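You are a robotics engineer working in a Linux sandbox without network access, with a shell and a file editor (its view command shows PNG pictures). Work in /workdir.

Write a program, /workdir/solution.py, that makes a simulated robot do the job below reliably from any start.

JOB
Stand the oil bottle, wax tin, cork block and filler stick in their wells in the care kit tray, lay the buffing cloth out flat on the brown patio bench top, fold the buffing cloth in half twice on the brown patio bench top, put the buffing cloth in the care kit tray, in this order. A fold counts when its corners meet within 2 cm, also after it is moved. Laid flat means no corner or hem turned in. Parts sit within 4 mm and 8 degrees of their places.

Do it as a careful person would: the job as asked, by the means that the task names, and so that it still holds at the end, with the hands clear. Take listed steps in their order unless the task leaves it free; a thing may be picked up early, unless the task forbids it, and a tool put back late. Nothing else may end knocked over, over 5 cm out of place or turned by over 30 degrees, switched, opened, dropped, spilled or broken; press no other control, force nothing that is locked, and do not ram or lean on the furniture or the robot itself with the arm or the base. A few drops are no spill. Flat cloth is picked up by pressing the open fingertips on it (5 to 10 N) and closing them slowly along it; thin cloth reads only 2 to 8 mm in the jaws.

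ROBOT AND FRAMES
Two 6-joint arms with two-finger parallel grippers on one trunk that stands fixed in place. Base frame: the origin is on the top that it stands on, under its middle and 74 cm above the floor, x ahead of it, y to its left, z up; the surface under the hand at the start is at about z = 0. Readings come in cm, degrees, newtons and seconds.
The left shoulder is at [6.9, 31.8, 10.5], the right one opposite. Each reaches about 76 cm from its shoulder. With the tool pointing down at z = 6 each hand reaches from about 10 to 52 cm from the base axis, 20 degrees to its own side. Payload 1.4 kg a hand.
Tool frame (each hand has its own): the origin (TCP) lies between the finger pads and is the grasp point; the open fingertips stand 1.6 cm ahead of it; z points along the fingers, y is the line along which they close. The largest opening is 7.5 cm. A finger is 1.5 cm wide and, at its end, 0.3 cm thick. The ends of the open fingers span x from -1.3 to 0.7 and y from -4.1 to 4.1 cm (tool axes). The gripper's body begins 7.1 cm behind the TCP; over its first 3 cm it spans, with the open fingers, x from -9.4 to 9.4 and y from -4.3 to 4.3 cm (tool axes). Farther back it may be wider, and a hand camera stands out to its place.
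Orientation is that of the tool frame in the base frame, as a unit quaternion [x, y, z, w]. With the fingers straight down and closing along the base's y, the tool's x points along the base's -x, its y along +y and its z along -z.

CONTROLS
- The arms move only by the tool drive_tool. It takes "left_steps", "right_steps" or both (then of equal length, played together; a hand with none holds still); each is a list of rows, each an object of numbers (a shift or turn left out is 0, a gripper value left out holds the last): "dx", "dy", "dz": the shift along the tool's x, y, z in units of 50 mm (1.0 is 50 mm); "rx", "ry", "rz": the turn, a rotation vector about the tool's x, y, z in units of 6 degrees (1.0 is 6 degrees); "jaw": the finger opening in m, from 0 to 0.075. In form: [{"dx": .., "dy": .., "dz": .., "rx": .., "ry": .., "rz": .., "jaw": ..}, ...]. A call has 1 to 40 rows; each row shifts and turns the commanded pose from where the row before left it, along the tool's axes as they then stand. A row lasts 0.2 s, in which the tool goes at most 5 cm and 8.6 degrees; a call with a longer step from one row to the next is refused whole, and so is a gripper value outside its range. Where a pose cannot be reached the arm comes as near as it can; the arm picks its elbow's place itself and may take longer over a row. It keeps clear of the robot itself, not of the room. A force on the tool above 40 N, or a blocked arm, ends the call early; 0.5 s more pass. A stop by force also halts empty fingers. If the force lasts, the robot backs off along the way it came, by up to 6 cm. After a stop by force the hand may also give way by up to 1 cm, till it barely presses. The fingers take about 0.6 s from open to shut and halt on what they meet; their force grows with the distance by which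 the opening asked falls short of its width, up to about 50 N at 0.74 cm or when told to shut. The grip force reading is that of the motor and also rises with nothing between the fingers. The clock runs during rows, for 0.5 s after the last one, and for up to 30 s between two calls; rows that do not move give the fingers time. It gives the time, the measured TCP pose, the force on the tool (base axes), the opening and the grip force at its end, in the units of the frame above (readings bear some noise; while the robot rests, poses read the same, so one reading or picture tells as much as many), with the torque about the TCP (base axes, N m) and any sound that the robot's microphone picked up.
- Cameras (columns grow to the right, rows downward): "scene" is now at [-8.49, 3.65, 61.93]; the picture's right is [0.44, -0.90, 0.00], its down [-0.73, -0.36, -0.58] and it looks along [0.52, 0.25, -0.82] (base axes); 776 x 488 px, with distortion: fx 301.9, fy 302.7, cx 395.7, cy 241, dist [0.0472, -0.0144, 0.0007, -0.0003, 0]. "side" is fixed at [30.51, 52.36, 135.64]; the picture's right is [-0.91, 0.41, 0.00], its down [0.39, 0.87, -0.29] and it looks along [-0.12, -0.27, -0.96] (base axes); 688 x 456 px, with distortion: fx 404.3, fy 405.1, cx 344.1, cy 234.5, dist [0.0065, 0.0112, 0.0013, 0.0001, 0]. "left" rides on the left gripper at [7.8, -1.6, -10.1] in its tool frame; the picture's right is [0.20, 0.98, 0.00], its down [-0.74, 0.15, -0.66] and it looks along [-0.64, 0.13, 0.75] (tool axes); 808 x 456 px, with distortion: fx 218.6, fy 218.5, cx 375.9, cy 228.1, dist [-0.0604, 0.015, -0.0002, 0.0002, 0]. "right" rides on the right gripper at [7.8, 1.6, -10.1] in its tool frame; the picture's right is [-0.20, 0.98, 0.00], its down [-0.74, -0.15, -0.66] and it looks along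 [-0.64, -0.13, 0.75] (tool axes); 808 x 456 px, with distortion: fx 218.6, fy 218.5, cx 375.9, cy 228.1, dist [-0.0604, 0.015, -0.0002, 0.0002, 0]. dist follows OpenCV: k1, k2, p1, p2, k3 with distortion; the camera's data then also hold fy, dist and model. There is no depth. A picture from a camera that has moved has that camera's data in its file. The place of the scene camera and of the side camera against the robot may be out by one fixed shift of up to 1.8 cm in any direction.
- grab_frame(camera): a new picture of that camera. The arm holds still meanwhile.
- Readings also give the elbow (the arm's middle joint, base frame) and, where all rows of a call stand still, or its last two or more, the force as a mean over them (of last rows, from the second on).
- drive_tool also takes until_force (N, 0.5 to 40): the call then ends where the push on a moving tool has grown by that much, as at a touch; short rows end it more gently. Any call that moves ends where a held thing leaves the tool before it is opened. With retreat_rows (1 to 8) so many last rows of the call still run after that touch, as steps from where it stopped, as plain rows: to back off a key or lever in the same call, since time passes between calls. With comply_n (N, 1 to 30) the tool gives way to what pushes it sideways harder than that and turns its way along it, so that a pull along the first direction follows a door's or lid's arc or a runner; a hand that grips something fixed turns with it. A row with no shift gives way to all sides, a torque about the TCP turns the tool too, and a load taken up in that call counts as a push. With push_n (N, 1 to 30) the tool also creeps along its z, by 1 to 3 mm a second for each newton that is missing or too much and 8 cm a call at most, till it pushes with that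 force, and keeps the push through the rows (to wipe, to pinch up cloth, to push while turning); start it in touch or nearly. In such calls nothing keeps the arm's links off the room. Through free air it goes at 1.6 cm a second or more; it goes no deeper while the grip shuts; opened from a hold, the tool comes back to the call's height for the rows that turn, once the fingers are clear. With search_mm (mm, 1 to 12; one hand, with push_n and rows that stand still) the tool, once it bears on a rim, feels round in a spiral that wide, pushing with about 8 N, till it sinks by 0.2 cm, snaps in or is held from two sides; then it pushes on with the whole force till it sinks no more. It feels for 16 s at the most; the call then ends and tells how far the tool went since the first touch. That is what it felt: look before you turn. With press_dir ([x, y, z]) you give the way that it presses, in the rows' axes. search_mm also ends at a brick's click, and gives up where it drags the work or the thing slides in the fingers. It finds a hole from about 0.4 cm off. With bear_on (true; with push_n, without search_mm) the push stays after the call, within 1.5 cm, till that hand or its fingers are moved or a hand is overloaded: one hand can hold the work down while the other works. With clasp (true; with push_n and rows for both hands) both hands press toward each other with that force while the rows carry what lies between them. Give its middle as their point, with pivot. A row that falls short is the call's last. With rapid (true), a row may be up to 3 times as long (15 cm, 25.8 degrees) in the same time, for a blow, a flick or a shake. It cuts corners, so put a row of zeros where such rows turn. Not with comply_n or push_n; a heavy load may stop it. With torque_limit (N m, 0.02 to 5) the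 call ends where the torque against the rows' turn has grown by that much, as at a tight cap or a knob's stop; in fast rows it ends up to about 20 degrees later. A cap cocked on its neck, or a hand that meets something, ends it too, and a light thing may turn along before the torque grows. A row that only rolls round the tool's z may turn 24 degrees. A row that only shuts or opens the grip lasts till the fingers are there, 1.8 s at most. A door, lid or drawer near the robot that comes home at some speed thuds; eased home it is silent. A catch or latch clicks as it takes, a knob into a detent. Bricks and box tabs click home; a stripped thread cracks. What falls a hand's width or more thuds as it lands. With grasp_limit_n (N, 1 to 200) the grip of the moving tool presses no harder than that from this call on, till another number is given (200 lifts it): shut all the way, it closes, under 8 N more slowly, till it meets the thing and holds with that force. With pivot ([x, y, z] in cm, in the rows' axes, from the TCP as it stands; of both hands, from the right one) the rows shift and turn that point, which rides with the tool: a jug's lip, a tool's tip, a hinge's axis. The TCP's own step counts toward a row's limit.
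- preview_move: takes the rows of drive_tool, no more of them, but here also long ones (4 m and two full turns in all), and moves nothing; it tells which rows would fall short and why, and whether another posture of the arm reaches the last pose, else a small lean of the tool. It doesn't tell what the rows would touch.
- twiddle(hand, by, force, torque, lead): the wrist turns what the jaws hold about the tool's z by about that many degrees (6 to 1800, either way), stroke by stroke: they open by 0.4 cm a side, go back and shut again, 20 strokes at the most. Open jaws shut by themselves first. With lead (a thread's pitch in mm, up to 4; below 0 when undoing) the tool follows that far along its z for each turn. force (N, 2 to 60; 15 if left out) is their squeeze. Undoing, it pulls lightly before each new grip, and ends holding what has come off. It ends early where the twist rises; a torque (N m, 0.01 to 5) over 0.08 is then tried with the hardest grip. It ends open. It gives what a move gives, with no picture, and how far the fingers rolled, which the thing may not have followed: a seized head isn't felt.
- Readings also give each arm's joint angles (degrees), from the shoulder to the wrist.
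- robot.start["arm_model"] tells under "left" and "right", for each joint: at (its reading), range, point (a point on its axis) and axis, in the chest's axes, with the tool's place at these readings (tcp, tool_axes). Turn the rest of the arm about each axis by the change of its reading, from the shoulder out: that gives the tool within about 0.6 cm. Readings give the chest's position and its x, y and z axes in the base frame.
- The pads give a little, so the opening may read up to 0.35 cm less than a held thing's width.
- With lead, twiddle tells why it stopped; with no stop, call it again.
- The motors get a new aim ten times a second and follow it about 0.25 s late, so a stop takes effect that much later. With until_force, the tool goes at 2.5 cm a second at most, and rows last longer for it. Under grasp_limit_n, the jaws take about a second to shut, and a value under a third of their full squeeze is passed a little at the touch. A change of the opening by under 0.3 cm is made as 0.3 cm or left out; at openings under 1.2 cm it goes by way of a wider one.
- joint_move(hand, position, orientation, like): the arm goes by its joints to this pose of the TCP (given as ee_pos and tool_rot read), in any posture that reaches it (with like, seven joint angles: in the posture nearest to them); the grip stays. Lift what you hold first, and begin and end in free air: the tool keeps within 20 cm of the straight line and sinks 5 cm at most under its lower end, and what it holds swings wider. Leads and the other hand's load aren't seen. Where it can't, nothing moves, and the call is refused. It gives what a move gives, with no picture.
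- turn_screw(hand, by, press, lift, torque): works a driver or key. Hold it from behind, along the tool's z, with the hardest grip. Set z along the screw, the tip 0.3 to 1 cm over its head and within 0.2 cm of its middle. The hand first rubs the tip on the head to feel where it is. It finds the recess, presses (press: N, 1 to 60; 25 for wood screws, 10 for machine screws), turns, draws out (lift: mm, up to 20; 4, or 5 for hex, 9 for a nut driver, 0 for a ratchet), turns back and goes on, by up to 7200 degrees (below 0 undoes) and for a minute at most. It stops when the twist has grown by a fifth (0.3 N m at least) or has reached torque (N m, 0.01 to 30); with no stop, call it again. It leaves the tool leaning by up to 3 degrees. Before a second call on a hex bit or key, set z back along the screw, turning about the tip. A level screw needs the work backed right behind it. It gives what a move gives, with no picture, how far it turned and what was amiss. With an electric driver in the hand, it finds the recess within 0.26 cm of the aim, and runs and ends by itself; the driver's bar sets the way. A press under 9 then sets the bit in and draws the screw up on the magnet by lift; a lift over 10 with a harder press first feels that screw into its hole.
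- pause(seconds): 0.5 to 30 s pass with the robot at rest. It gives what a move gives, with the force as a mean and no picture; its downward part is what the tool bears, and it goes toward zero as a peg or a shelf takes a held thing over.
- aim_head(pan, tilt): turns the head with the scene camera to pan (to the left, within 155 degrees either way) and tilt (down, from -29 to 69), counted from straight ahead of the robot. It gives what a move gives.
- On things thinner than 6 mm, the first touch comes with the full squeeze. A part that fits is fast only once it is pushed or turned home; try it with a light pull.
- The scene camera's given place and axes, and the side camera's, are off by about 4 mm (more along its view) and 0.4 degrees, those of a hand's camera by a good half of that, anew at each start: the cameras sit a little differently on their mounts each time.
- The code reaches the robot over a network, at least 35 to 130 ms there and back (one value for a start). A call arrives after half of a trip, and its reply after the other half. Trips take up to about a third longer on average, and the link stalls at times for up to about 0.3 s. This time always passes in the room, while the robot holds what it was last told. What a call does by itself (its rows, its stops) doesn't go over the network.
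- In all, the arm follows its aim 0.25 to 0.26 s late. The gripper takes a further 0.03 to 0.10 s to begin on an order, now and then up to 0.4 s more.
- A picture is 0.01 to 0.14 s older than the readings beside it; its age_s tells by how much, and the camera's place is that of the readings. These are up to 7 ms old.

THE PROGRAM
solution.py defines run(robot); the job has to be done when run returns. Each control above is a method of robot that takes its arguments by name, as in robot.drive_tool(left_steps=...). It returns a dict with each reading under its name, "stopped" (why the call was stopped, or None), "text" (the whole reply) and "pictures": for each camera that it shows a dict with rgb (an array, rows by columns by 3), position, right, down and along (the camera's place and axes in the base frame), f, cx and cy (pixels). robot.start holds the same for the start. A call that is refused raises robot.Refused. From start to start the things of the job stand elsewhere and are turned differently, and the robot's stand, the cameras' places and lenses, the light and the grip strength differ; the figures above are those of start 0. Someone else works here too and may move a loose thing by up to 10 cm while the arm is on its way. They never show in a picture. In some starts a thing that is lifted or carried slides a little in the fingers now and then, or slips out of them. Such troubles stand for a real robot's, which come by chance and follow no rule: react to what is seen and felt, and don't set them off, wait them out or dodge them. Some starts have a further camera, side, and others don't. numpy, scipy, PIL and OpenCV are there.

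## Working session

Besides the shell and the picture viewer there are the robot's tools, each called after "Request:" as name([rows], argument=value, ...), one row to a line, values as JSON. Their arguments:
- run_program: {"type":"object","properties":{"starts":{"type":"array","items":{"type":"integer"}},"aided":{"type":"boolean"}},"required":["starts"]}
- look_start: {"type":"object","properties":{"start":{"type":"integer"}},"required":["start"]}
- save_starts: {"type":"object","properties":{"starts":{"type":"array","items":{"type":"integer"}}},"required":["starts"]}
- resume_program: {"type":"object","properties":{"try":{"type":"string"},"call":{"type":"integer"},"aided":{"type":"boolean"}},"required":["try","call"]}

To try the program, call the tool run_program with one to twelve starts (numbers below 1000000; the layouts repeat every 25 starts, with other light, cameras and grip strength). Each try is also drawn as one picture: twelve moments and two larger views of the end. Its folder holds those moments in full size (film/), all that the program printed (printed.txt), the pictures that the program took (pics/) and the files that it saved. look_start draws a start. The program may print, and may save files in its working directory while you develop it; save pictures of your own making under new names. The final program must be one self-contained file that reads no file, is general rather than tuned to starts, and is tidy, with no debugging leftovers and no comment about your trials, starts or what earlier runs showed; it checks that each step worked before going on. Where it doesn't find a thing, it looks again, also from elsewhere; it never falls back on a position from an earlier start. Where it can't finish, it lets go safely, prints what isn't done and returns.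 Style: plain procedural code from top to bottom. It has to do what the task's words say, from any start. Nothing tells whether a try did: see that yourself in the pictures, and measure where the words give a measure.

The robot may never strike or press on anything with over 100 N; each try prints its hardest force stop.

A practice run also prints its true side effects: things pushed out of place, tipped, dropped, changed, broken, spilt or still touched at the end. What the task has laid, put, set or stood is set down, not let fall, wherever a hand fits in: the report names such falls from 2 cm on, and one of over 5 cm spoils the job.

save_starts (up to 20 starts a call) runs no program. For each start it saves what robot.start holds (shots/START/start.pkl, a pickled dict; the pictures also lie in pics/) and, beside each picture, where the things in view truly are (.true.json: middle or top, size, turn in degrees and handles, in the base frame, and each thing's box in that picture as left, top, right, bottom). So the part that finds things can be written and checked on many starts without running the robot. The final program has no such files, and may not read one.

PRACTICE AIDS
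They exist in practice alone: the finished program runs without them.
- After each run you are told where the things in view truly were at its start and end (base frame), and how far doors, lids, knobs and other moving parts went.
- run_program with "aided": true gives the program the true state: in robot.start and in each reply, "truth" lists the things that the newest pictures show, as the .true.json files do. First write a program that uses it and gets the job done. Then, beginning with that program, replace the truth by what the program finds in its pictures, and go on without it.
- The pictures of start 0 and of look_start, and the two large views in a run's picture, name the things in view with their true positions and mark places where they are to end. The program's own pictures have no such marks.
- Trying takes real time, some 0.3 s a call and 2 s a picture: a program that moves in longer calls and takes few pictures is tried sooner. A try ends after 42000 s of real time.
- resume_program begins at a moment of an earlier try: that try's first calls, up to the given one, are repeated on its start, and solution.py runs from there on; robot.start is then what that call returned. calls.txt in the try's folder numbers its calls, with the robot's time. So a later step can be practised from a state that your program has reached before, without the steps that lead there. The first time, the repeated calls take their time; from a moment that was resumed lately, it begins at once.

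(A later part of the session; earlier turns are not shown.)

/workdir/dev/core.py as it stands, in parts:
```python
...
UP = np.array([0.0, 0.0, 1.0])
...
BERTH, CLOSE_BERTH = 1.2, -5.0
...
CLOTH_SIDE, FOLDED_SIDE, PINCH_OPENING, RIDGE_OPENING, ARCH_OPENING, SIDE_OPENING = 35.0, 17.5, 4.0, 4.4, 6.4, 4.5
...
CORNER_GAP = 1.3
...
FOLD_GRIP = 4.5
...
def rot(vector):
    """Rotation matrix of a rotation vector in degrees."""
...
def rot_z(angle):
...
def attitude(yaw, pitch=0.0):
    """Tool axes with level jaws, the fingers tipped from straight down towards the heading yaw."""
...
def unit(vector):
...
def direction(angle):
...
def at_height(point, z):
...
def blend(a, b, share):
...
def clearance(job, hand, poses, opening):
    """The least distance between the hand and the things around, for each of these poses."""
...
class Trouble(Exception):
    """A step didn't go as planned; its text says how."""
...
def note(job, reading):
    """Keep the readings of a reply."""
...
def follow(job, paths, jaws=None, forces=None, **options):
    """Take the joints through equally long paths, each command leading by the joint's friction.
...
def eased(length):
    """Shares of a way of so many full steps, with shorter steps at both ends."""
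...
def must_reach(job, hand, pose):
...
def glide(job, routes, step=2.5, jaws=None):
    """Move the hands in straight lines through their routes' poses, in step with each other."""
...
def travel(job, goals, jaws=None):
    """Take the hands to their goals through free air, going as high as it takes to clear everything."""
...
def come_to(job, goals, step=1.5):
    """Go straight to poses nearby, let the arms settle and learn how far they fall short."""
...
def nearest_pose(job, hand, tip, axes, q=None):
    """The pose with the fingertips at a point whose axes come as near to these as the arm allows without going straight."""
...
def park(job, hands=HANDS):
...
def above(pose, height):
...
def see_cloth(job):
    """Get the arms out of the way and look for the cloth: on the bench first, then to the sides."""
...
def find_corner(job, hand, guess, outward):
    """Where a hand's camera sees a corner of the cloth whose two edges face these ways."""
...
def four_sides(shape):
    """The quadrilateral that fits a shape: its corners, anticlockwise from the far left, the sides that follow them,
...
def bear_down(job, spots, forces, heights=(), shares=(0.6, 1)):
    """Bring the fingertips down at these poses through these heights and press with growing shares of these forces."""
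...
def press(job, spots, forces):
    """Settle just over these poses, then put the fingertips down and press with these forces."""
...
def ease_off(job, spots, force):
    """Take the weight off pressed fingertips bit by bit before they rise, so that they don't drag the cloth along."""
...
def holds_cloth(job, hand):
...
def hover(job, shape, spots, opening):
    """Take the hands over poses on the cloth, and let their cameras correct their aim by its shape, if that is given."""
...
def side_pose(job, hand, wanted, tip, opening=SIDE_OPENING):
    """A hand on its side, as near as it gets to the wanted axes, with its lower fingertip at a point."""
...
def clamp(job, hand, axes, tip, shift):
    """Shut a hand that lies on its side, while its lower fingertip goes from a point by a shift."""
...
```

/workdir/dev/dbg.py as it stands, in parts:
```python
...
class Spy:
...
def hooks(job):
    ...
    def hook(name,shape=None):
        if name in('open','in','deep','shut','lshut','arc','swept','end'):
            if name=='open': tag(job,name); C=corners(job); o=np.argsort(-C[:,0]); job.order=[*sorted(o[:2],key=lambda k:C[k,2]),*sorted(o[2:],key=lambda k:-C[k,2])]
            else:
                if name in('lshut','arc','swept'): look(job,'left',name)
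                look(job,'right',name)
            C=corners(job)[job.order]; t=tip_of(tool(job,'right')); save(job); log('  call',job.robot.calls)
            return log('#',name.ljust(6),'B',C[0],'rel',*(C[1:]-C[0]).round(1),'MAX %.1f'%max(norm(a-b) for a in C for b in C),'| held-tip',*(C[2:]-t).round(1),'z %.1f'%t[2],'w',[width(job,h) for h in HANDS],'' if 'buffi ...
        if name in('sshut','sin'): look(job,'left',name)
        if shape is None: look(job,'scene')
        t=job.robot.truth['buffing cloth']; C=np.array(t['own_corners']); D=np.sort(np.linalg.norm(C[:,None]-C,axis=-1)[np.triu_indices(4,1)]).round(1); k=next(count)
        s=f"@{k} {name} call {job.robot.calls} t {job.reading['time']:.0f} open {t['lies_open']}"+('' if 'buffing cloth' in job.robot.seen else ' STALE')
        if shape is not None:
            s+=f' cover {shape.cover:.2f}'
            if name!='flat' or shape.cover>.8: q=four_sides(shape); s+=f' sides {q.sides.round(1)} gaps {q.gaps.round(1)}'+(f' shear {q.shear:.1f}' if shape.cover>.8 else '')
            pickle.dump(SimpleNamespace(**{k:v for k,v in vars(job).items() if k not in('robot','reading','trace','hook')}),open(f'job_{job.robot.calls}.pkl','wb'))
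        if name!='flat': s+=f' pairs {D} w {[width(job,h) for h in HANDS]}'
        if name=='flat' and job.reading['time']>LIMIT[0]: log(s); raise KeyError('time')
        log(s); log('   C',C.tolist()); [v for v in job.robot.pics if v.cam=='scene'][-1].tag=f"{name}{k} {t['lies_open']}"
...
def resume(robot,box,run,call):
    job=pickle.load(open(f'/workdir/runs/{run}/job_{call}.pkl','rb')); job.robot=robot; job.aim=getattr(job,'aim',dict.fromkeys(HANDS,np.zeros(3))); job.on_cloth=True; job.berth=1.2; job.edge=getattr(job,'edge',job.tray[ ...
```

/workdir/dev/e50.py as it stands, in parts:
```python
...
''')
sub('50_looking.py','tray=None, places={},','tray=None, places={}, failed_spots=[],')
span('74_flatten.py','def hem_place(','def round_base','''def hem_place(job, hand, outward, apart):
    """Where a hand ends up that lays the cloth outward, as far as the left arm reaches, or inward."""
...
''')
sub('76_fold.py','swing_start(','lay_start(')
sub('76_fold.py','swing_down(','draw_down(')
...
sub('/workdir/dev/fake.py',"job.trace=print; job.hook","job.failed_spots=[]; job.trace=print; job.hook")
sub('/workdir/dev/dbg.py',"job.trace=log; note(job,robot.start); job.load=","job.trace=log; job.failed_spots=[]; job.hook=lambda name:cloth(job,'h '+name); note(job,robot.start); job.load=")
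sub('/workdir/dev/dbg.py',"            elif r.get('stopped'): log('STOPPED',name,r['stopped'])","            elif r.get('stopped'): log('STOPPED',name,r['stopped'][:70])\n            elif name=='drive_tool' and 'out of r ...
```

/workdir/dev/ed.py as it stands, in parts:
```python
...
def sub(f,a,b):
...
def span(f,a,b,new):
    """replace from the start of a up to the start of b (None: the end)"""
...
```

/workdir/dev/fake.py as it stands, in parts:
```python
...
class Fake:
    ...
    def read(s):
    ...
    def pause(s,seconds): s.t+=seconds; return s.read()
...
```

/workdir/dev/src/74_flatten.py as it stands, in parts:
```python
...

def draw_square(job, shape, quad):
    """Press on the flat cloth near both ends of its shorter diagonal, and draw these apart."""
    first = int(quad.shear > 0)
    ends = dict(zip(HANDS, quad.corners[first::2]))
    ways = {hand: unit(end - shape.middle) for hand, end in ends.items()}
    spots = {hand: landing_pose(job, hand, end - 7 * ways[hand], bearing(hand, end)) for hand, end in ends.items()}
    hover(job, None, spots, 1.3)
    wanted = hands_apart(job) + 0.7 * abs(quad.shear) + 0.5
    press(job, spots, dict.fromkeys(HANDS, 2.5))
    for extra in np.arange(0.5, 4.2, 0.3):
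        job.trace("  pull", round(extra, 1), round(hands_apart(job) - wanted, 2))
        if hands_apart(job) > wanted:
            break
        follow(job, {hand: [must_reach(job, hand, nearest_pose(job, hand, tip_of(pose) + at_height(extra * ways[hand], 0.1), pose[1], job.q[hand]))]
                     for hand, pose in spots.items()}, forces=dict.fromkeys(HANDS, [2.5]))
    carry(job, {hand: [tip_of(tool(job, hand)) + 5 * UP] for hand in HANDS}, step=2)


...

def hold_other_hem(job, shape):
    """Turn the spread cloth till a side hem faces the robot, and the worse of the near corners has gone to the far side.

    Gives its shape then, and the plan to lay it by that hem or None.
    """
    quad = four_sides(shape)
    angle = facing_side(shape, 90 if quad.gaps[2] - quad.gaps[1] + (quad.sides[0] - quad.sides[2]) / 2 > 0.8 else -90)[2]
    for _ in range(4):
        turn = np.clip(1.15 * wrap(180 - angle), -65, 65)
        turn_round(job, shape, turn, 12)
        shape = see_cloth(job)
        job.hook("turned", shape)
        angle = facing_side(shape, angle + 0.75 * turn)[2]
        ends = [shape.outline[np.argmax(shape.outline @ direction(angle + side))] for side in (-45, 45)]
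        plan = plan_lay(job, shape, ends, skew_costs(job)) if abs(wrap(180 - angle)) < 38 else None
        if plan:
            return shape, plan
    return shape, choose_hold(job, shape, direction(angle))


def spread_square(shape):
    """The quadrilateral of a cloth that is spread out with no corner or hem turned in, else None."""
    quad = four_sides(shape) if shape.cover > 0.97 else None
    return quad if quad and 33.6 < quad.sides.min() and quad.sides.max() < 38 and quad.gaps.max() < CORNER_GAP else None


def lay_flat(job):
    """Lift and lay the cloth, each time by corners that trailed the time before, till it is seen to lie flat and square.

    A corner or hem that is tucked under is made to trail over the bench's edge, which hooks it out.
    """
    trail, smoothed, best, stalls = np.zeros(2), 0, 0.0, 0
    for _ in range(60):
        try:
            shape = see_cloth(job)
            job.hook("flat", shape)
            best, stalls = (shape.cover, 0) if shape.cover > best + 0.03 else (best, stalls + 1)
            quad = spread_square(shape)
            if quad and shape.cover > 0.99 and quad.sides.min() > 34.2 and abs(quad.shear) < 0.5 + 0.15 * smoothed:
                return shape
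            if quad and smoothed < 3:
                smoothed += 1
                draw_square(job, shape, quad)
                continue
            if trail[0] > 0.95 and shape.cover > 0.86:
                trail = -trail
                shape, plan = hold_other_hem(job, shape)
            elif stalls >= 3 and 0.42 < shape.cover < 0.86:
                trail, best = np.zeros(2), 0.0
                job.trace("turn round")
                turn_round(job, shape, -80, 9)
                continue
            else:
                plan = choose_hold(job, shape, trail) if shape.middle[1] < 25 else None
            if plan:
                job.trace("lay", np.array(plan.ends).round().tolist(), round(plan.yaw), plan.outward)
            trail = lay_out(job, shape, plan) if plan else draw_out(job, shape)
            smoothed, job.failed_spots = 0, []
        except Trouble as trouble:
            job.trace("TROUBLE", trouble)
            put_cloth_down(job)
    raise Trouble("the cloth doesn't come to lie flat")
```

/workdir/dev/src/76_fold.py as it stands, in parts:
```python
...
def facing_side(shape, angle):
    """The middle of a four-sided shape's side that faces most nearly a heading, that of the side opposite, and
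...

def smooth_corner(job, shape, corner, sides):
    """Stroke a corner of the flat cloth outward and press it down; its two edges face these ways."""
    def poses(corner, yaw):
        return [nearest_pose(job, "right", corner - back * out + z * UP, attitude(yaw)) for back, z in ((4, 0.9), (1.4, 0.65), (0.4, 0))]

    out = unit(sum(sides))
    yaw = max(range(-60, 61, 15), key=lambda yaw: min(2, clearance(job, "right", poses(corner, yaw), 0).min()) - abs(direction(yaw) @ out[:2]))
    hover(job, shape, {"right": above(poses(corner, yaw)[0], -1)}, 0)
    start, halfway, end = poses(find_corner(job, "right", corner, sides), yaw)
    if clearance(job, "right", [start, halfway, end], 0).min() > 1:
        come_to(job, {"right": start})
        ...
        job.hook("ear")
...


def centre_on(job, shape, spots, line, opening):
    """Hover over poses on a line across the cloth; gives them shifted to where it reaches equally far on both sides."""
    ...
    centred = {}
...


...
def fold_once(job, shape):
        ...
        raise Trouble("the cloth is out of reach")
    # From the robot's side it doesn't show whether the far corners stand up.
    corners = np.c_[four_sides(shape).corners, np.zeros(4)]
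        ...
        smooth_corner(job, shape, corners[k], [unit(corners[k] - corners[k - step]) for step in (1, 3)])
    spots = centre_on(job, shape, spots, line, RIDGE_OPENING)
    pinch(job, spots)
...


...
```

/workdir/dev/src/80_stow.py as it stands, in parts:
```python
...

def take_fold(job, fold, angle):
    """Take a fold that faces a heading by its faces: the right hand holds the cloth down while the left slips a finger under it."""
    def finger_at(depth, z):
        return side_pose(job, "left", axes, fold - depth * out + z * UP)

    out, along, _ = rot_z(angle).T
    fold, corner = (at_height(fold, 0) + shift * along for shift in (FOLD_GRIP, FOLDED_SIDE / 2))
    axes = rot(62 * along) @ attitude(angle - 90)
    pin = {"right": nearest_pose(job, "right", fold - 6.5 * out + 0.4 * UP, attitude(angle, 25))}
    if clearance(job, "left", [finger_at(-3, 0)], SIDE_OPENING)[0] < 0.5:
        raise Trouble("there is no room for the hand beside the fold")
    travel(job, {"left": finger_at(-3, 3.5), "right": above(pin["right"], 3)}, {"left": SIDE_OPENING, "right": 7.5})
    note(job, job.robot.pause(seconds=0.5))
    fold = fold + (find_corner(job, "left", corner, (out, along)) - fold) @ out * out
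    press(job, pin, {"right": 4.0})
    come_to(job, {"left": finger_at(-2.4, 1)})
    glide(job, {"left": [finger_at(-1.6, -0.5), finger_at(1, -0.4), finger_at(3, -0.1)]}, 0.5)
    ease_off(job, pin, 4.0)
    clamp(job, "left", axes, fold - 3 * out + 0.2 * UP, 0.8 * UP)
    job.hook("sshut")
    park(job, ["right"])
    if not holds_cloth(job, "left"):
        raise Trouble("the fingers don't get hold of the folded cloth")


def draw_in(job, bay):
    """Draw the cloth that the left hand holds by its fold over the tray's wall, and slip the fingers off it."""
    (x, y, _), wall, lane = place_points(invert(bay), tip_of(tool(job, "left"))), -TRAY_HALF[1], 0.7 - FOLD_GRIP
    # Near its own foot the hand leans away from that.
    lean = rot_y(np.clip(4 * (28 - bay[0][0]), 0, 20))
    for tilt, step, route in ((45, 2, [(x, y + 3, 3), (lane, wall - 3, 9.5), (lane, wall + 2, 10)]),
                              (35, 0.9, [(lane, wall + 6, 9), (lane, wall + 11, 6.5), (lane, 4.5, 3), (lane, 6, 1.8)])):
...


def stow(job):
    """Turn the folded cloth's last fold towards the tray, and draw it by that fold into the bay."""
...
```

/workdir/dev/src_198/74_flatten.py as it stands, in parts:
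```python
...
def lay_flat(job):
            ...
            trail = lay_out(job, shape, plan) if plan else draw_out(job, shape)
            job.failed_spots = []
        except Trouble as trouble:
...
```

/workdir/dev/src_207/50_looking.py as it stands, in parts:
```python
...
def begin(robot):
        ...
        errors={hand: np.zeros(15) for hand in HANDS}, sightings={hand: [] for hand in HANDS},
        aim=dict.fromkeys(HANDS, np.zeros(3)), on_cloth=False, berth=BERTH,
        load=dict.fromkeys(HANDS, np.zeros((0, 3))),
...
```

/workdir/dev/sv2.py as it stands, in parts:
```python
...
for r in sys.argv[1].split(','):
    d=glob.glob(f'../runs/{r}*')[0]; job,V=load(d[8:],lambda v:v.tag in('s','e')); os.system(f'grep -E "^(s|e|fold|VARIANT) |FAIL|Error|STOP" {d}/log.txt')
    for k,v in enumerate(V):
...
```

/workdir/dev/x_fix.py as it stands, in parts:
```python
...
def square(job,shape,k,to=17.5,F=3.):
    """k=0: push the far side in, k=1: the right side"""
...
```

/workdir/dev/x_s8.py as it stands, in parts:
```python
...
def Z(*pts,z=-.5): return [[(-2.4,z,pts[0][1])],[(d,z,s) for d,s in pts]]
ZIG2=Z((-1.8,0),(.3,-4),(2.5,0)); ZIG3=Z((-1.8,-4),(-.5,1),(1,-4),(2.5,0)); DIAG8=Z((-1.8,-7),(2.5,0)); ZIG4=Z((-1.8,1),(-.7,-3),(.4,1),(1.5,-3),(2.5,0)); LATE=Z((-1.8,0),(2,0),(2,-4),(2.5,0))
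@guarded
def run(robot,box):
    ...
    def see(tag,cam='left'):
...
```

View /workdir/dev/m1.png

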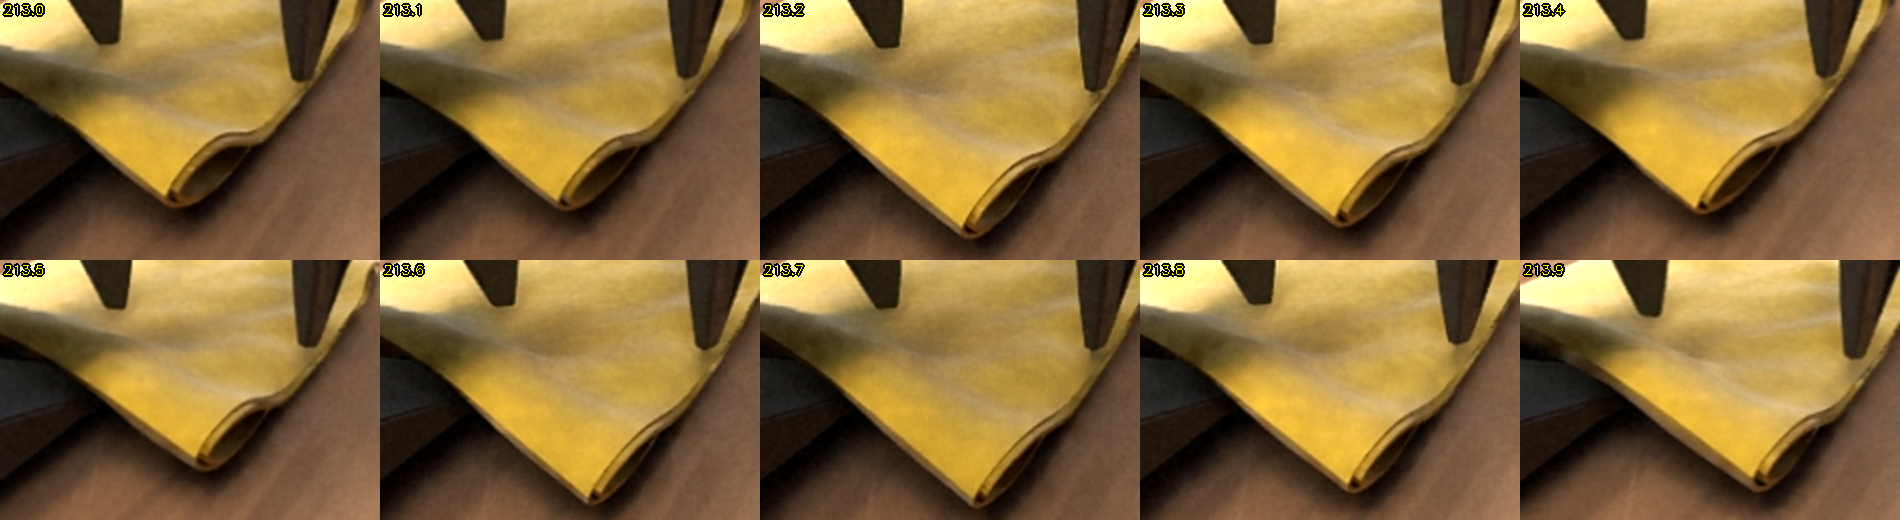

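```bash
cd /workdir/dev; python3 - <<'E'
s=open('x_s8.py').read()
s=s.replace("@guarded","""ZIG5=Z((-1.8,-4),(-.5,1),(1,-4),(2.5,1),(3,-3),(3,0)); LATE2=Z((-1.6,0),(1,0),(2.5,0),(2.5,-4),(2.5,1),(3,-3),(3,0))
@guarded""")
s+="""    if getattr(v,'full',0):
        park(job); job.berth=1.2; job.trace=log; stow(job); see('e')
"""
open('x_s8.py','w').write(s)
from ed import *
span('80_stow.py','def take_fold','def draw_in','''def take_fold(job, fold, angle):
    """Take a fold that faces a heading by its faces: the right hand holds the cloth down while the left slips a finger under it.

    The finger goes in with a sawing motion; pushed in straight, it would roll the fold up.
    """
    def finger_at(depth, z, side=0):
        return side_pose(job, "left", axes, fold - depth * out + side * along + z * UP)

    out, along, _ = rot_z(angle).T
    fold, corner = (at_height(fold, 0) + shift * along for shift in (FOLD_GRIP, FOLDED_SIDE / 2))
    axes = rot(62 * along) @ attitude(angle - 90)
    pin = {"right": nearest_pose(job, "right", fold - 6.5 * out - 0.7 * along + 0.4 * UP, attitude(angle, 25))}
    if clearance(job, "left", [finger_at(-3, 0), finger_at(-3, 0, -4)], SIDE_OPENING).min() < 0.5:
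        raise Trouble("there is no room for the hand beside the fold")
    travel(job, {"left": finger_at(-3, 3.5), "right": above(pin["right"], 3)}, {"left": SIDE_OPENING, "right": 7.5})
    note(job, job.robot.pause(seconds=0.5))
    fold = fold + (find_corner(job, "left", corner, (out, along)) - fold) @ out * out
    press(job, pin, {"right": 4.0})
    come_to(job, {"left": finger_at(-3, 1, -4)})
    glide(job, {"left": [finger_at(-2.4, -0.5, -4)]}, 0.5)
    glide(job, {"left": [finger_at(depth, -0.5, side) for depth, side in ((-1.8, -4), (-0.5, 1), (1, -4), (2.2, 1), (2.7, -3), (2.7, 0.3))]}, 0.8)
    job.hook("sunder")
    ease_off(job, pin, 4.0)
    clamp(job, "left", axes, fold - 2.7 * out + 0.2 * UP, 0.8 * UP)
    job.hook("sshut")
    park(job, ["right"])
    if not holds_cloth(job, "left"):
        raise Trouble("the fingers don't get hold of the folded cloth")


''')
sub('/workdir/dev/dbg.py',"if name in('sshut','sin'): look","if name in('sshut','sin','sunder'): look")
E
python3 build.py; python3 t150.py; cp x_s8.py ../solution.py
cat > queue.txt <<'E'
run='207_start190',call=423,full=1,T=[('CONT',4.5,70,6.5),('LATE2',4.5,62,6.5),('CONT',4.5,68,4),('ZIG5',4.5,62,6.5),('CONT',4.5,68,4)]
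E
```

```text
(27.5, 12) take gap,clL,clR [-0.7  0.8  3.3] at [ 26. -17.   2.] [ 22. -25.   0.] tilt [62. 30.]
(27.5, 12) in gap,clL,clR [13.7  0.  13.9] at [20. 18.  2.] [ 17. -59.  23.] tilt [60. 30.]
[np.float64(24.5), np.float64(22.0), np.float64(2.3), np.float64(43.3), np.float64(9.0), np.float64(8.4), np.float64(14.0), np.float64(19.7), np.float64(5.3), np.float64(16.4), np.float64(14.7), np.float64(10.5), np.float64(8.7)]
(27.5, 12) park gap,clL,clR [46.2  2.4 13.9] at [20. 21.  9.] [ 17. -59.  23.] tilt [38. 30.]
(27.0, 12) take gap,clL,clR [-0.7  0.8  3.3] at [ 26. -17.   2.] [ 22. -25.   0.] tilt [62. 30.]
(27.0, 12) in gap,clL,clR [13.7 -0.2 13.9] at [19. 18.  2.] [ 17. -59.  23.] tilt [61. 30.]
[np.float64(24.2), np.float64(21.7), np.float64(2.4), np.float64(43.2), np.float64(9.0), np.float64(8.0), np.float64(13.7), np.float64(19.6), np.float64(5.3), np.float64(16.0), np.float64(14.3), np.float64(10.1), np.float64(8.3)]
(27.0, 12) park gap,clL,clR [46.2  2.5 13.9] at [20. 21.  9.] [ 17. -59.  23.] tilt [38. 30.]
(32.5, 22) take gap,clL,clR [-0.7  0.8  3.5] at [ 27. -19.   2.] [ 24. -22.   0.] tilt [62. 30.]
(32.5, 22) in gap,clL,clR [16.7  1.6 13.9] at [25. 28.  2.] [ 17. -59.  23.] tilt [60. 30.]
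[np.float64(33.9), np.float64(31.8), np.float64(3.2), np.float64(54.2), np.float64(8.9), np.float64(12.3), np.float64(17.7), np.float64(20.0), np.float64(5.5), np.float64(19.8), np.float64(18.3), np.float64(14.5), np.float64(12.5)]
(32.5, 22) park gap,clL,clR [47.7  3.5 13.9] at [25. 31.  9.] [ 17. -59.  23.] tilt [34. 30.]
```

Request:
resume_program(try="207_start190", call=423, aided=true)

```text
start 190: the program ran to its end; ended at 1019 s after 96 calls; force stops 0; side effects: none; picture: runs/214_start190/film.png
truly, at the start (base frame, cm): worktop oil bottle middle [53.3, 17.5, 5.2], turned 167.0 degrees; wax tin middle [60.2, 29.5, 1.9], turned -121.0 degrees; cork block middle [54.7, -10.0, 1.9], turned 130.0 degrees; filler stick middle [46.7, -6.7, 3.4], turned -79.0 degrees; buffing cloth middle [8.0, 64.9, 1.9], its own corners [[20.4, 67.6, 0.6], [8.2, 70.4, 0.1], [-4.0, 70.7, 0.1], [2.9, 55.6, 0.1]], 23% lying open; brown patio bench top top [27.0, -15.0, 0.0], turned -90.0 degrees; care kit tray top [28.6, 17.0, 0.6], turned -90.0 degrees; care kit tray middle [32.5, 17.0, 1.8], turned 90.0 degrees
truly, at the end (base frame, cm): worktop oil bottle middle [44.6, 8.3, 5.8], turned 143.0 degrees; wax tin middle [44.6, 14.9, 2.5], turned -169.0 degrees; cork block middle [44.6, 22.1, 2.5], turned -91.0 degrees; filler stick middle [44.6, 26.9, 4.0], turned -57.0 degrees; buffing cloth middle [28.8, 16.5, 1.2], its own corners [[22.1, 26.1, 1.7], [22.8, 24.8, 0.7], [21.8, 24.9, 0.7], [22.1, 25.8, 0.8]], 26% lying open; brown patio bench top top [27.0, -15.0, 0.0], turned -90.0 degrees; care kit tray top [28.5, 17.0, 0.6], turned -90.0 degrees; care kit carton middle [4.5, -61.0, 5.5], turned 96.0 degrees
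```

```bash
cd /workdir/dev; sed -i "s/v.tag in('s','e')/v.tag in('s','e','sunder','sshut')/" sv2.py; python3 sv2.py 214; grep "^@" ../runs/214*/log.txt
```

```text
VARIANT run='207_start190',call=423,full=1,T=[('CONT',4.5,70,6.5),('LATE2',4.5,62,6.5),('CONT',4.5,68,4),('ZIG5',4.5,62,6.5),('CONT',4.5,68,4)]
fold [ 24.75 -16.04   0.  ] [ 0.05 -1.01 -0.  ]
s clear [0.1 0.2 0.4]
s CONT 4.5 70 6.5 tilt 70 c0 [ 21.45 -17.29   0.  ] gap -1.0
s [ 25.1 -19.6   0.1] w 4.45 B [ 21.2 -33.    0.1] [ 0.3 -0.2  0.1] [-0.5  0.4  0.1] [-0.6  0.2  0.6] MAX 1.1 [-3.0, 5.1, 2.7]
s clear [0.8 0.8 0.8 0.8 0.8 0.8 0.8]
s LATE2 4.5 62 6.5 tilt 63 c0 [ 22.16 -17.95   0.  ] gap -2.1
s [ 26.2 -20.3   0.3] w 4.44 B [ 21.2 -33.    0.1] [ 0.3 -0.2  0.1] [-0.5  0.3  0.1] [-0.6  0.2  0.5] MAX 1.1 [6.2, -3.2, -1.2]
s clear [0.3 0.4 0.6]
s CONT 4.5 68 4 tilt 68 c0 [ 22.16 -16.9    0.  ] gap -2.2
s [ 25.1 -19.5   0.2] w 4.45 B [ 21.3 -33.    0.1] [ 0.3 -0.3  0.1] [-0.5  0.2  0.1] [-0.6  0.1  0.5] MAX 1.1 [-3.4, 6.8, 2.5]
s clear [0.8 0.8 0.8 0.8 0.8 0.8]
s ZIG5 4.5 62 6.5 tilt 64 c0 [ 20.58 -17.78   0.  ] gap -2.2
s [ 26.3 -20.3   0.3] w 4.44 B [ 21.4 -33.1   0.1] [ 0.2 -0.3  0.1] [-0.6  0.2  0.1] [-0.7  0.1  0.5] MAX 1.1 [6.4, -2.9, -2.5]
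s clear [0.3 0.4 0.6]
s CONT 4.5 68 4 tilt 68 c0 [ 22.19 -17.45   0.  ] gap -2.1
s [ 25.  -19.6   0.1] w 4.45 B [ 21.5 -33.2   0.1] [ 0.3 -0.2  0.1] [-0.5  0.3  0.1] [-0.6  0.1  0.5] MAX 1.0 [-2.1, 6.5, 2.7]
e [22.6 55.8 22.2] w 2.18 B [22.8 24.8  0.7] [-1.   0.1  0. ] [-0.7  1.   0.1] [-0.7  1.3  1. ] MAX 1.8 [1.1, -0.5, -3.1]
@0 stow call 1 t 827 open 0.26 cover 0.27 sides [18.1 17.  18.4 18.1] gaps [0.1 0.6 0.3 0.8] pairs [0.3 0.5 0.7 0.9 0.9 1.1] w [1.55, 7.5]
@1 stow call 61 t 938 open 0.25 cover 0.26 sides [17.5 16.2 18.8 18.5] gaps [0.2 0.6 0.5 0.8] pairs [0.4 0.4 0.5 0.8 0.9 1. ] w [4.45, 7.5]
@2 stow call 69 t 959 open 0.26 cover 0.27 sides [17.4 18.7 18.4 17.4] gaps [0.5 0.4 1.4 0.3] pairs [0.4 0.5 0.5 0.9 0.9 1.2] w [4.45, 7.5]
@3 sunder call 81 t 984 open 0.25 pairs [0.4 0.6 0.9 0.9 1.4 1.4] w [4.42, 7.48]
@4 sshut call 86 t 995 open 0.25 pairs [0.9 1.5 1.9 2.  2.5 3.5] w [0.46, 7.5]
@5 sin call 93 t 1015 open 0.26 pairs [0.9 1.  1.  1.2 1.6 1.8] w [2.18, 7.5]
@6 stow call 95 t 1019 open 0.26 cover 0.28 sides [17.1 19.8 18.8 18.4] gaps [0.8 0.9 1.4 0.6] pairs [0.9 1.  1.  1.2 1.6 1.8] w [2.18, 7.5]
```

View /workdir/dev/m1.png

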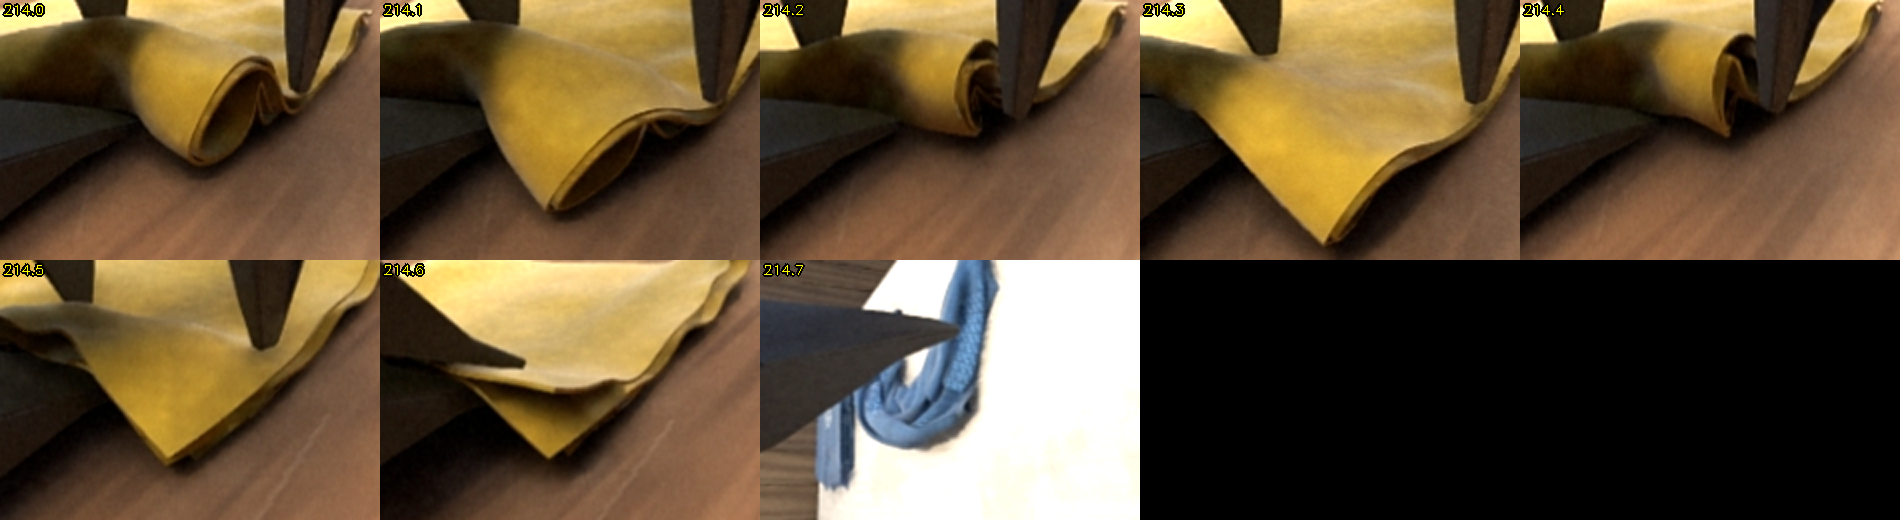

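```bash
cd /workdir/dev; python3 - <<'E'
from ed import *
span('76_fold.py','def smooth_corner','def centre_on','')
span('76_fold.py',"    # From the robot's side it doesn't show whether","    spots = centre_on",'')
span('74_flatten.py','def draw_square','def draw_square(job, shape, quad):\n    """Press' if 0 else '    """Press on the flat cloth near both','''def smooth_corner(job, shape, quad, k):
    """Stroke a corner of the spread cloth outward, press it down and draw it to where it belongs."""
    def poses(corner, yaw):
        return [nearest_pose(job, "right", corner - back * out + z * UP, attitude(yaw))
                for back, z in ((3.8 + 1.8 * slack, 0.9), (1.5 + 1.3 * slack, 0.65), (0.5 + 1.3 * slack, 0), (0.5, 0))]

    corners, slack = np.c_[quad.corners, np.zeros(4)], quad.gaps[k] * (quad.gaps[k] > CORNER_GAP)
    sides = [unit(corners[k] - corners[k - step]) for step in (1, 3)]
    out = unit(sum(sides))
    yaw = max(range(-60, 61, 15), key=lambda yaw: min(2, clearance(job, "right", poses(corners[k], yaw), 0).min()) - abs(direction(yaw) @ out[:2]))
    hover(job, shape, {"right": above(poses(corners[k], yaw)[0], -1)}, 0)
    start, halfway, landing, end = poses(find_corner(job, "right", corners[k], sides) if not slack else corners[k], yaw)
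    if clearance(job, "right", [start, halfway, end], 0).min() > 1:
        come_to(job, {"right": start})
        glide(job, {"right": [halfway, above(landing, 0.3)]}, 0.5)
        bear_down(job, {"right": landing}, {"right": 2.5}, shares=(0.3, 0.7, 1))
        follow(job, {"right": [must_reach(job, "right", blend(landing, end, share)) for share in eased(6)]}, forces={"right": [2.5] * 9})
        job.hook("ear")
        ease_off(job, {"right": end}, 2.5)


def draw_square(job, shape, quad):
''')
span('74_flatten.py','def hold_other_hem','    for _ in range(4):\n        turn = np.clip','''def hold_other_hem(job, shape):
    """Turn the spread cloth till a side hem faces the robot; gives its shape then, and the plan to lay it by that hem or None.

    It is turned the same way as before, so that each hem has its turn at the far side, unless one near corner is plainly the worse.
    """
    quad = four_sides(shape)
    worse = quad.gaps[2] - quad.gaps[1] + (quad.sides[0] - quad.sides[2]) / 2
    if abs(worse) > 0.8 and quad.sides[1::2].max() > 33.6 and quad.sides[::2].max() > 33.6:
        job.next_hem = 90 * np.sign(worse)
    angle = facing_side(shape, job.next_hem)[2]
''')
span('74_flatten.py','def spread_square','def lay_flat','''def neaten(job, shape):
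    """Smooth the corners of a cloth that is all but flat, and draw it square. Gives its shape, and whether it lies flat then."""
    # From the robot's side it doesn't show whether the far corners stand up.
    unseen, strokes, pulls = {0, 3}, np.zeros(4), 0
    while shape.cover > 0.96:
        quad = four_sides(shape)
        short = set(np.flatnonzero(quad.gaps > CORNER_GAP))
        if quad.sides.min() < 33.4 or quad.sides.max() > 38 or quad.gaps.max() > 4.5 or any(strokes[k] > 1 for k in short):
            break
        if short or unseen:
            for k in short or set(unseen):
                job.trace("smooth", k, round(quad.gaps[k], 1))
                smooth_corner(job, shape, quad, k)
                strokes[k] += 1
                unseen.discard(k)
        elif shape.cover > 0.99 and quad.sides.min() > 34.2 and abs(quad.shear) < 0.5 + 0.15 * pulls:
            return shape, True
        elif pulls < 3:
            draw_square(job, shape, quad)
            pulls += 1
        else:
            break
        shape = see_cloth(job)
        job.hook("flat", shape)
    return shape, False


''')
span('74_flatten.py','    trail, smoothed, best, stalls =','            if trail[0] > 0.95','''    trail, best, stalls = np.zeros(2), 0.0, 0
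    for _ in range(60):
        try:
            shape = see_cloth(job)
            job.hook("flat", shape)
            shape, flat = neaten(job, shape)
            if flat:
                return shape
            best, stalls = (shape.cover, 0) if shape.cover > best + 0.03 else (best, stalls + 1)
''')
sub('74_flatten.py',"smoothed, job.failed_spots = 0, []","job.failed_spots = []")
sub('50_looking.py',"on_cloth=False, berth=BERTH,","on_cloth=False, berth=BERTH, next_hem=-90,")
sub('/workdir/dev/dbg.py',"job.berth=1.2; job.edge","job.berth=1.2; job.next_hem=getattr(job,'next_hem',-90); job.edge")
E
python3 build.py; grep -h "^@.* flat" ../runs/207_start185/log.txt | cut -c1-170;  grep -h "^@.* flat" ../runs/207_start187/log.txt | cut -c1-170; cat t144.py; cat show.py
```

```text
@0 flat call 236 t 394 open 0.25 cover 0.26
@1 flat call 253 t 447 open 0.31 cover 0.32
@2 flat call 287 t 518 open 0.54 cover 0.56
@3 flat call 309 t 570 open 0.79 cover 0.85 sides [31.7 33.4 32.8 31. ] gaps [0.3 0.5 2.  2.3] shear 1.5
@4 flat call 331 t 625 open 0.87 cover 0.92 sides [31.7 34.2 36.1 31.6] gaps [0.7 0.1 0.9 0.1] shear 1.2
@7 flat call 368 t 720 open 0.89 cover 0.94 sides [36.5 36.  28.2 35.2] gaps [0.6 0.7 0.1 0.6] shear -1.7
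@10 flat call 404 t 819 open 0.89 cover 0.94 sides [34.4 33.5 36.  31.8] gaps [0.9 2.  0.4 0.1] shear 1.8
@13 flat call 440 t 913 open 0.86 cover 0.90 sides [33.9 32.8 29.  35.9] gaps [1.5 1.1 0.1 0.7] shear 1.0
@16 flat call 476 t 1012 open 0.91 cover 0.97 sides [35.3 35.3 35.5 31. ] gaps [0.6 0.3 0.3 0. ] shear -0.0
@19 flat call 513 t 1110 open 0.89 cover 0.93 sides [37.1 33.6 28.1 35.7] gaps [0.9 0.8 0.  0.8] shear -0.4
@22 flat call 549 t 1207 open 0.88 cover 0.94 sides [34.6 33.7 35.6 31.8] gaps [0.8 2.3 0.2 0.1] shear 2.1
@25 flat call 587 t 1303 open 0.9 cover 0.94 sides [36.7 34.8 29.1 34.8] gaps [1.5 0.5 0.1 0.3] shear -0.7
@28 flat call 624 t 1403 open 0.92 cover 0.97 sides [35.6 35.2 35.  31.3] gaps [0.7 0.2 0.1 0.1] shear -0.1
@31 flat call 662 t 1503 open 0.88 cover 0.93 sides [35.8 35.2 29.  34.1] gaps [0.8 0.  0.5 0.1] shear 0.1
@0 flat call 226 t 394 open 0.21 cover 0.23
@1 flat call 243 t 446 open 0.27 cover 0.29
@2 flat call 272 t 506 open 0.36 cover 0.41
@3 flat call 293 t 556 open 0.9 cover 0.95 sides [27.6 37.  37.2 35.7] gaps [1.4 0.8 1.6 0.8] shear 4.0
@6 flat call 337 t 670 open 0.91 cover 0.97 sides [33.7 35.5 32.8 35.8] gaps [0.8 0.1 1.5 0.6] shear -2.2
@9 flat call 373 t 774 open 0.96 cover 1.03 sides [36.3 33.5 35.4 36.2] gaps [0.7 0.5 0.1 1.2] shear 1.0
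@12 flat call 410 t 878 open 0.98 cover 1.05 sides [36.2 35.9 35.2 35.8] gaps [1.1 0.7 1.  0.5] shear 0.2
@21 flat call 478 t 1034 open 0.49 cover 0.50
@22 flat call 499 t 1089 open 0.7 cover 0.74
@23 flat call 515 t 1129 open 0.29 cover 0.33
@24 flat call 549 t 1202 open 0.76 cover 0.80
@25 flat call 570 t 1253 open 0.9 cover 0.96 sides [33.3 35.1 34.  35.7] gaps [0.6 0.8 3.5 0.6] shear -4.0
@26 flat call 590 t 1303 open 0.97 cover 1.04 sides [35.6 35.8 35.1 35.6] gaps [0.6 0.1 1.7 0.7] shear -1.9
@29 flat call 627 t 1411 open 0.95 cover 1.02 sides [35.8 34.9 35.2 35.7] gaps [0.8 2.6 0.7 0.1] shear 1.7
@32 flat call 673 t 1525 open 0.32 cover 0.31
from fake import *
import dbg; dbg.log=lambda *a,**k:None
core.smooth=core.smooth; core.find_corner=lambda job,hand,g,o:at_height(g,0); core.find_arch=lambda job,s,g:(g+.3*UP,.5)
for tray in ((32.5,12),(27.5,12),(32.5,22)):
    job=pickle.load(open('../runs/195_start130/job_70.pkl','rb')); job.trace=lambda *a,**k:None; job.hook=lambda n,*a:n=="ear" and print("  ear",tip_of(tool(job,"right")).round(),round(yaw_of(tool(job,"right")))); F=Fake(job); job.tray=(np.array([*tray,0.]),job.tray[1]); true_parts(job); job.edge=tray[0]+30
    def see(tag): R=np.vstack(F.rows); F.rows=[]; print(tray,tag,'gap,clL,clR',R[:,6:9].min(0).round(1),'at',R[R[:,7].argmin(),:3].round(),R[R[:,8].argmin(),3:6].round(),'tilt',R[:,9:].max(0).round())
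    lane=hem_place(job,'left',False,0)[1]; S=shape_of([(55,lane+3),(20,lane+3),(20,lane-32),(55,lane-32)])
    core.see_fold=lambda *a:None; core.see_cloth=lambda job:S
    park(job); lay_out(job,S,choose_hold(job,S,np.array([-1,0]))); see('in')
    S2=shape_of([(51,lane+3),(16,lane+3),(16,lane-32),(51,lane-32)]); core.see_cloth=lambda job:park(job) or S2; park(job); fold_once(job,S); see("fold")
    lane=left_lane(job); park(job); slide(job,np.array([36.,lane-16]),STRIP_PLACE,-93,{h:3*direction(180)+12*direction(180+s) for h,s in zip(HANDS,(-90,90))},0,5.); see('turn')
    S=shape_of([(58.3,-10),(22.9,-10),(22.9,-28),(58.3,-28)]); st=strip_layout(S); job.berth=-5; park(job)
    o=take_open_corner(job,S,st); see('open'); take_closed_corner(job,st); see('closed'); turn_over(job,st,o); see('over')
    bay=compose(job.tray,(at_height(BAY_CENTRE,0),np.eye(3))); ready=np.array([max(bay[0][0], 26.5), min(bay[0][1] - 30, -15.5)]); park(job); take_fold(job,ready,90); see('take'); draw_in(job,bay); see('in'); park(job); see('park')
"""show.py run[,run] [tagfilter] : top views of the logged scene/side pictures"""
import sys; sys.path.insert(0,'/workdir/dev')
from dbg import *
from mont import mont
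import glob
def top(v,xs=(5,65),ys=(-58,12),cell=.22,z=0.2):
    G=grid_points(xs,ys,cell,z)[::-1,::-1]; im=sample(v.rgb.astype(np.float32),project(v,G)).astype(np.uint8)[:,:,::-1].copy()
    t=v.truth.get('buffing cloth')
    if t:
        for k,p in enumerate(t['own_corners']):
            p=on_plane(v,project(v,np.array(p,float)),z); c=(int((G[0,0,1]-p[1])/cell),int((G[0,0,0]-p[0])/cell)); cv2.circle(im,c,2,(0,0,255),-1); cv2.putText(im,str(k),(c[0]+3,c[1]),0,.4,(255,0,0),1)
    for h,p in getattr(v,'spots',{}).items():
        a,b=[tip_of(p)+s*2*p[1][:,1] for s in (1,-1)]; cv2.line(im,*[(int((G[0,0,1]-q[1])/cell),int((G[0,0,0]-q[0])/cell)) for q in (a,b)],(0,160,0) if h=='left' else (255,0,255),2)
    return im
if __name__=='__main__':
    ims=[];lab=[]; tags=sys.argv[2].split(',') if len(sys.argv)>2 else None
    for d in sorted(sum([glob.glob(f'/workdir/runs/{r}*') for r in sys.argv[1].split(',')],[])):
        run=d.split('/')[-1]; job,V=load(run,lambda v:v.tag)
        for v in V:
            if v.tag and (not tags or any(v.tag.startswith(t) for t in tags)):
                if v.cam=='side': v.pose=v.given[0]+job.scene_error[:3],v.given[1]
                ims.append(top(v) if v.cam not in HANDS else cv2.resize(v.rgb[20:340,170:580,::-1],(319,273))); lab.append(run[9:]+' '+v.tag)
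    mont(ims,int(sys.argv[3]) if len(sys.argv)>3 else min(5,len(ims)),float(sys.argv[4]) if len(sys.argv)>4 else 1,'/workdir/dev/m1.png',lab)
```

```bash
cd /workdir/dev; python3 t144.py; python3 show.py 207_start185 flat 7
```

```text
(32.5, 12) in gap,clL,clR [15.   1.1  1.8] at [22. -5. -1.] [ 21. -36.   1.] tilt [89. 70.]
(32.5, 12) fold gap,clL,clR [13.2  1.4  3. ] at [55. -8.  9.] [ 22. -37.   6.] tilt [65. 41.]
(32.5, 12) turn gap,clL,clR [ 6.1 -1.8  1.9] at [ 48. -10.  -3.] [ 27. -30.  -1.] tilt [34. 30.]
(32.5, 12) open gap,clL,clR [-2.6 -4.  -0.1] at [ 28. -19.  -7.] [ 30. -29.   1.] tilt [39. 66.]
(32.5, 12) closed gap,clL,clR [-0.2  2.3  0.9] at [ 24. -10.  -2.] [ 25. -24.   2.] tilt [36. 66.]
(32.5, 12) over gap,clL,clR [8.8 2.2 0.3] at [ 47. -12.   7.] [ 52. -25.   2.] tilt [43. 70.]
(32.5, 12) take gap,clL,clR [-0.6  0.8  3.6] at [ 28. -17.   2.] [ 24. -25.   0.] tilt [62. 30.]
(32.5, 12) in gap,clL,clR [15.1  1.6 13.9] at [25. 18.  2.] [ 17. -59.  23.] tilt [60. 30.]
(32.5, 12) park gap,clL,clR [46.1  3.2 13.9] at [25. 21.  9.] [ 17. -59.  23.] tilt [34. 30.]
(27.5, 12) in gap,clL,clR [15.   1.1  1.8] at [22. -5. -1.] [ 21. -36.   4.] tilt [80. 63.]
(27.5, 12) fold gap,clL,clR [4.5 2.5 3.2] at [33. -5. -2.] [ 22. -37.   7.] tilt [58. 33.]
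(27.5, 12) turn gap,clL,clR [ 6.8 -1.9  1.9] at [ 53. -15.  -5.] [ 27. -30.  -1.] tilt [38. 30.]
(27.5, 12) open gap,clL,clR [-2.6 -4.  -0.1] at [ 28. -19.  -7.] [ 30. -29.   1.] tilt [43. 66.]
(27.5, 12) closed gap,clL,clR [-0.2  2.3  0.9] at [ 24. -10.  -2.] [ 25. -24.   2.] tilt [36. 66.]
(27.5, 12) over gap,clL,clR [8.8 3.  0.3] at [ 26. -10.  -1.] [ 52. -25.   2.] tilt [44. 70.]
(27.5, 12) take gap,clL,clR [-0.7  0.8  3.3] at [ 26. -17.   2.] [ 22. -25.   0.] tilt [62. 30.]
(27.5, 12) in gap,clL,clR [13.7  0.  13.9] at [20. 18.  2.] [ 17. -59.  23.] tilt [60. 30.]
(27.5, 12) park gap,clL,clR [46.2  2.5 13.9] at [20. 21.  9.] [ 17. -59.  23.] tilt [38. 30.]
(32.5, 22) in gap,clL,clR [15.5  3.1  1.8] at [21. -2. -1.] [ 22. -31.   0.] tilt [85. 69.]
(32.5, 22) fold gap,clL,clR [10.6  2.5  2.4] at [37. -2. -2.] [ 22. -34.   6.] tilt [62. 41.]
(32.5, 22) turn gap,clL,clR [ 6.4 -1.5  1.9] at [ 53. -15.  -5.] [ 28. -29.  -1.] tilt [34. 30.]
(32.5, 22) open gap,clL,clR [-2.6 -4.  -0.1] at [ 28. -19.  -7.] [ 30. -29.   1.] tilt [39. 66.]
(32.5, 22) closed gap,clL,clR [-0.2  2.3  0.9] at [ 24. -10.  -2.] [ 25. -24.   2.] tilt [36. 66.]
(32.5, 22) over gap,clL,clR [8.8 3.  0.3] at [ 26. -10.  -1.] [ 52. -25.   2.] tilt [38. 70.]
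(32.5, 22) take gap,clL,clR [-0.7  0.8  3.5] at [ 24. -19.   2.] [ 24. -22.   0.] tilt [62. 30.]
(32.5, 22) in gap,clL,clR [16.7  1.6 13.9] at [25. 28.  2.] [ 17. -59.  23.] tilt [60. 30.]
(32.5, 22) park gap,clL,clR [47.7  3.5 13.9] at [25. 31.  9.] [ 17. -59.  23.] tilt [34. 30.]
```

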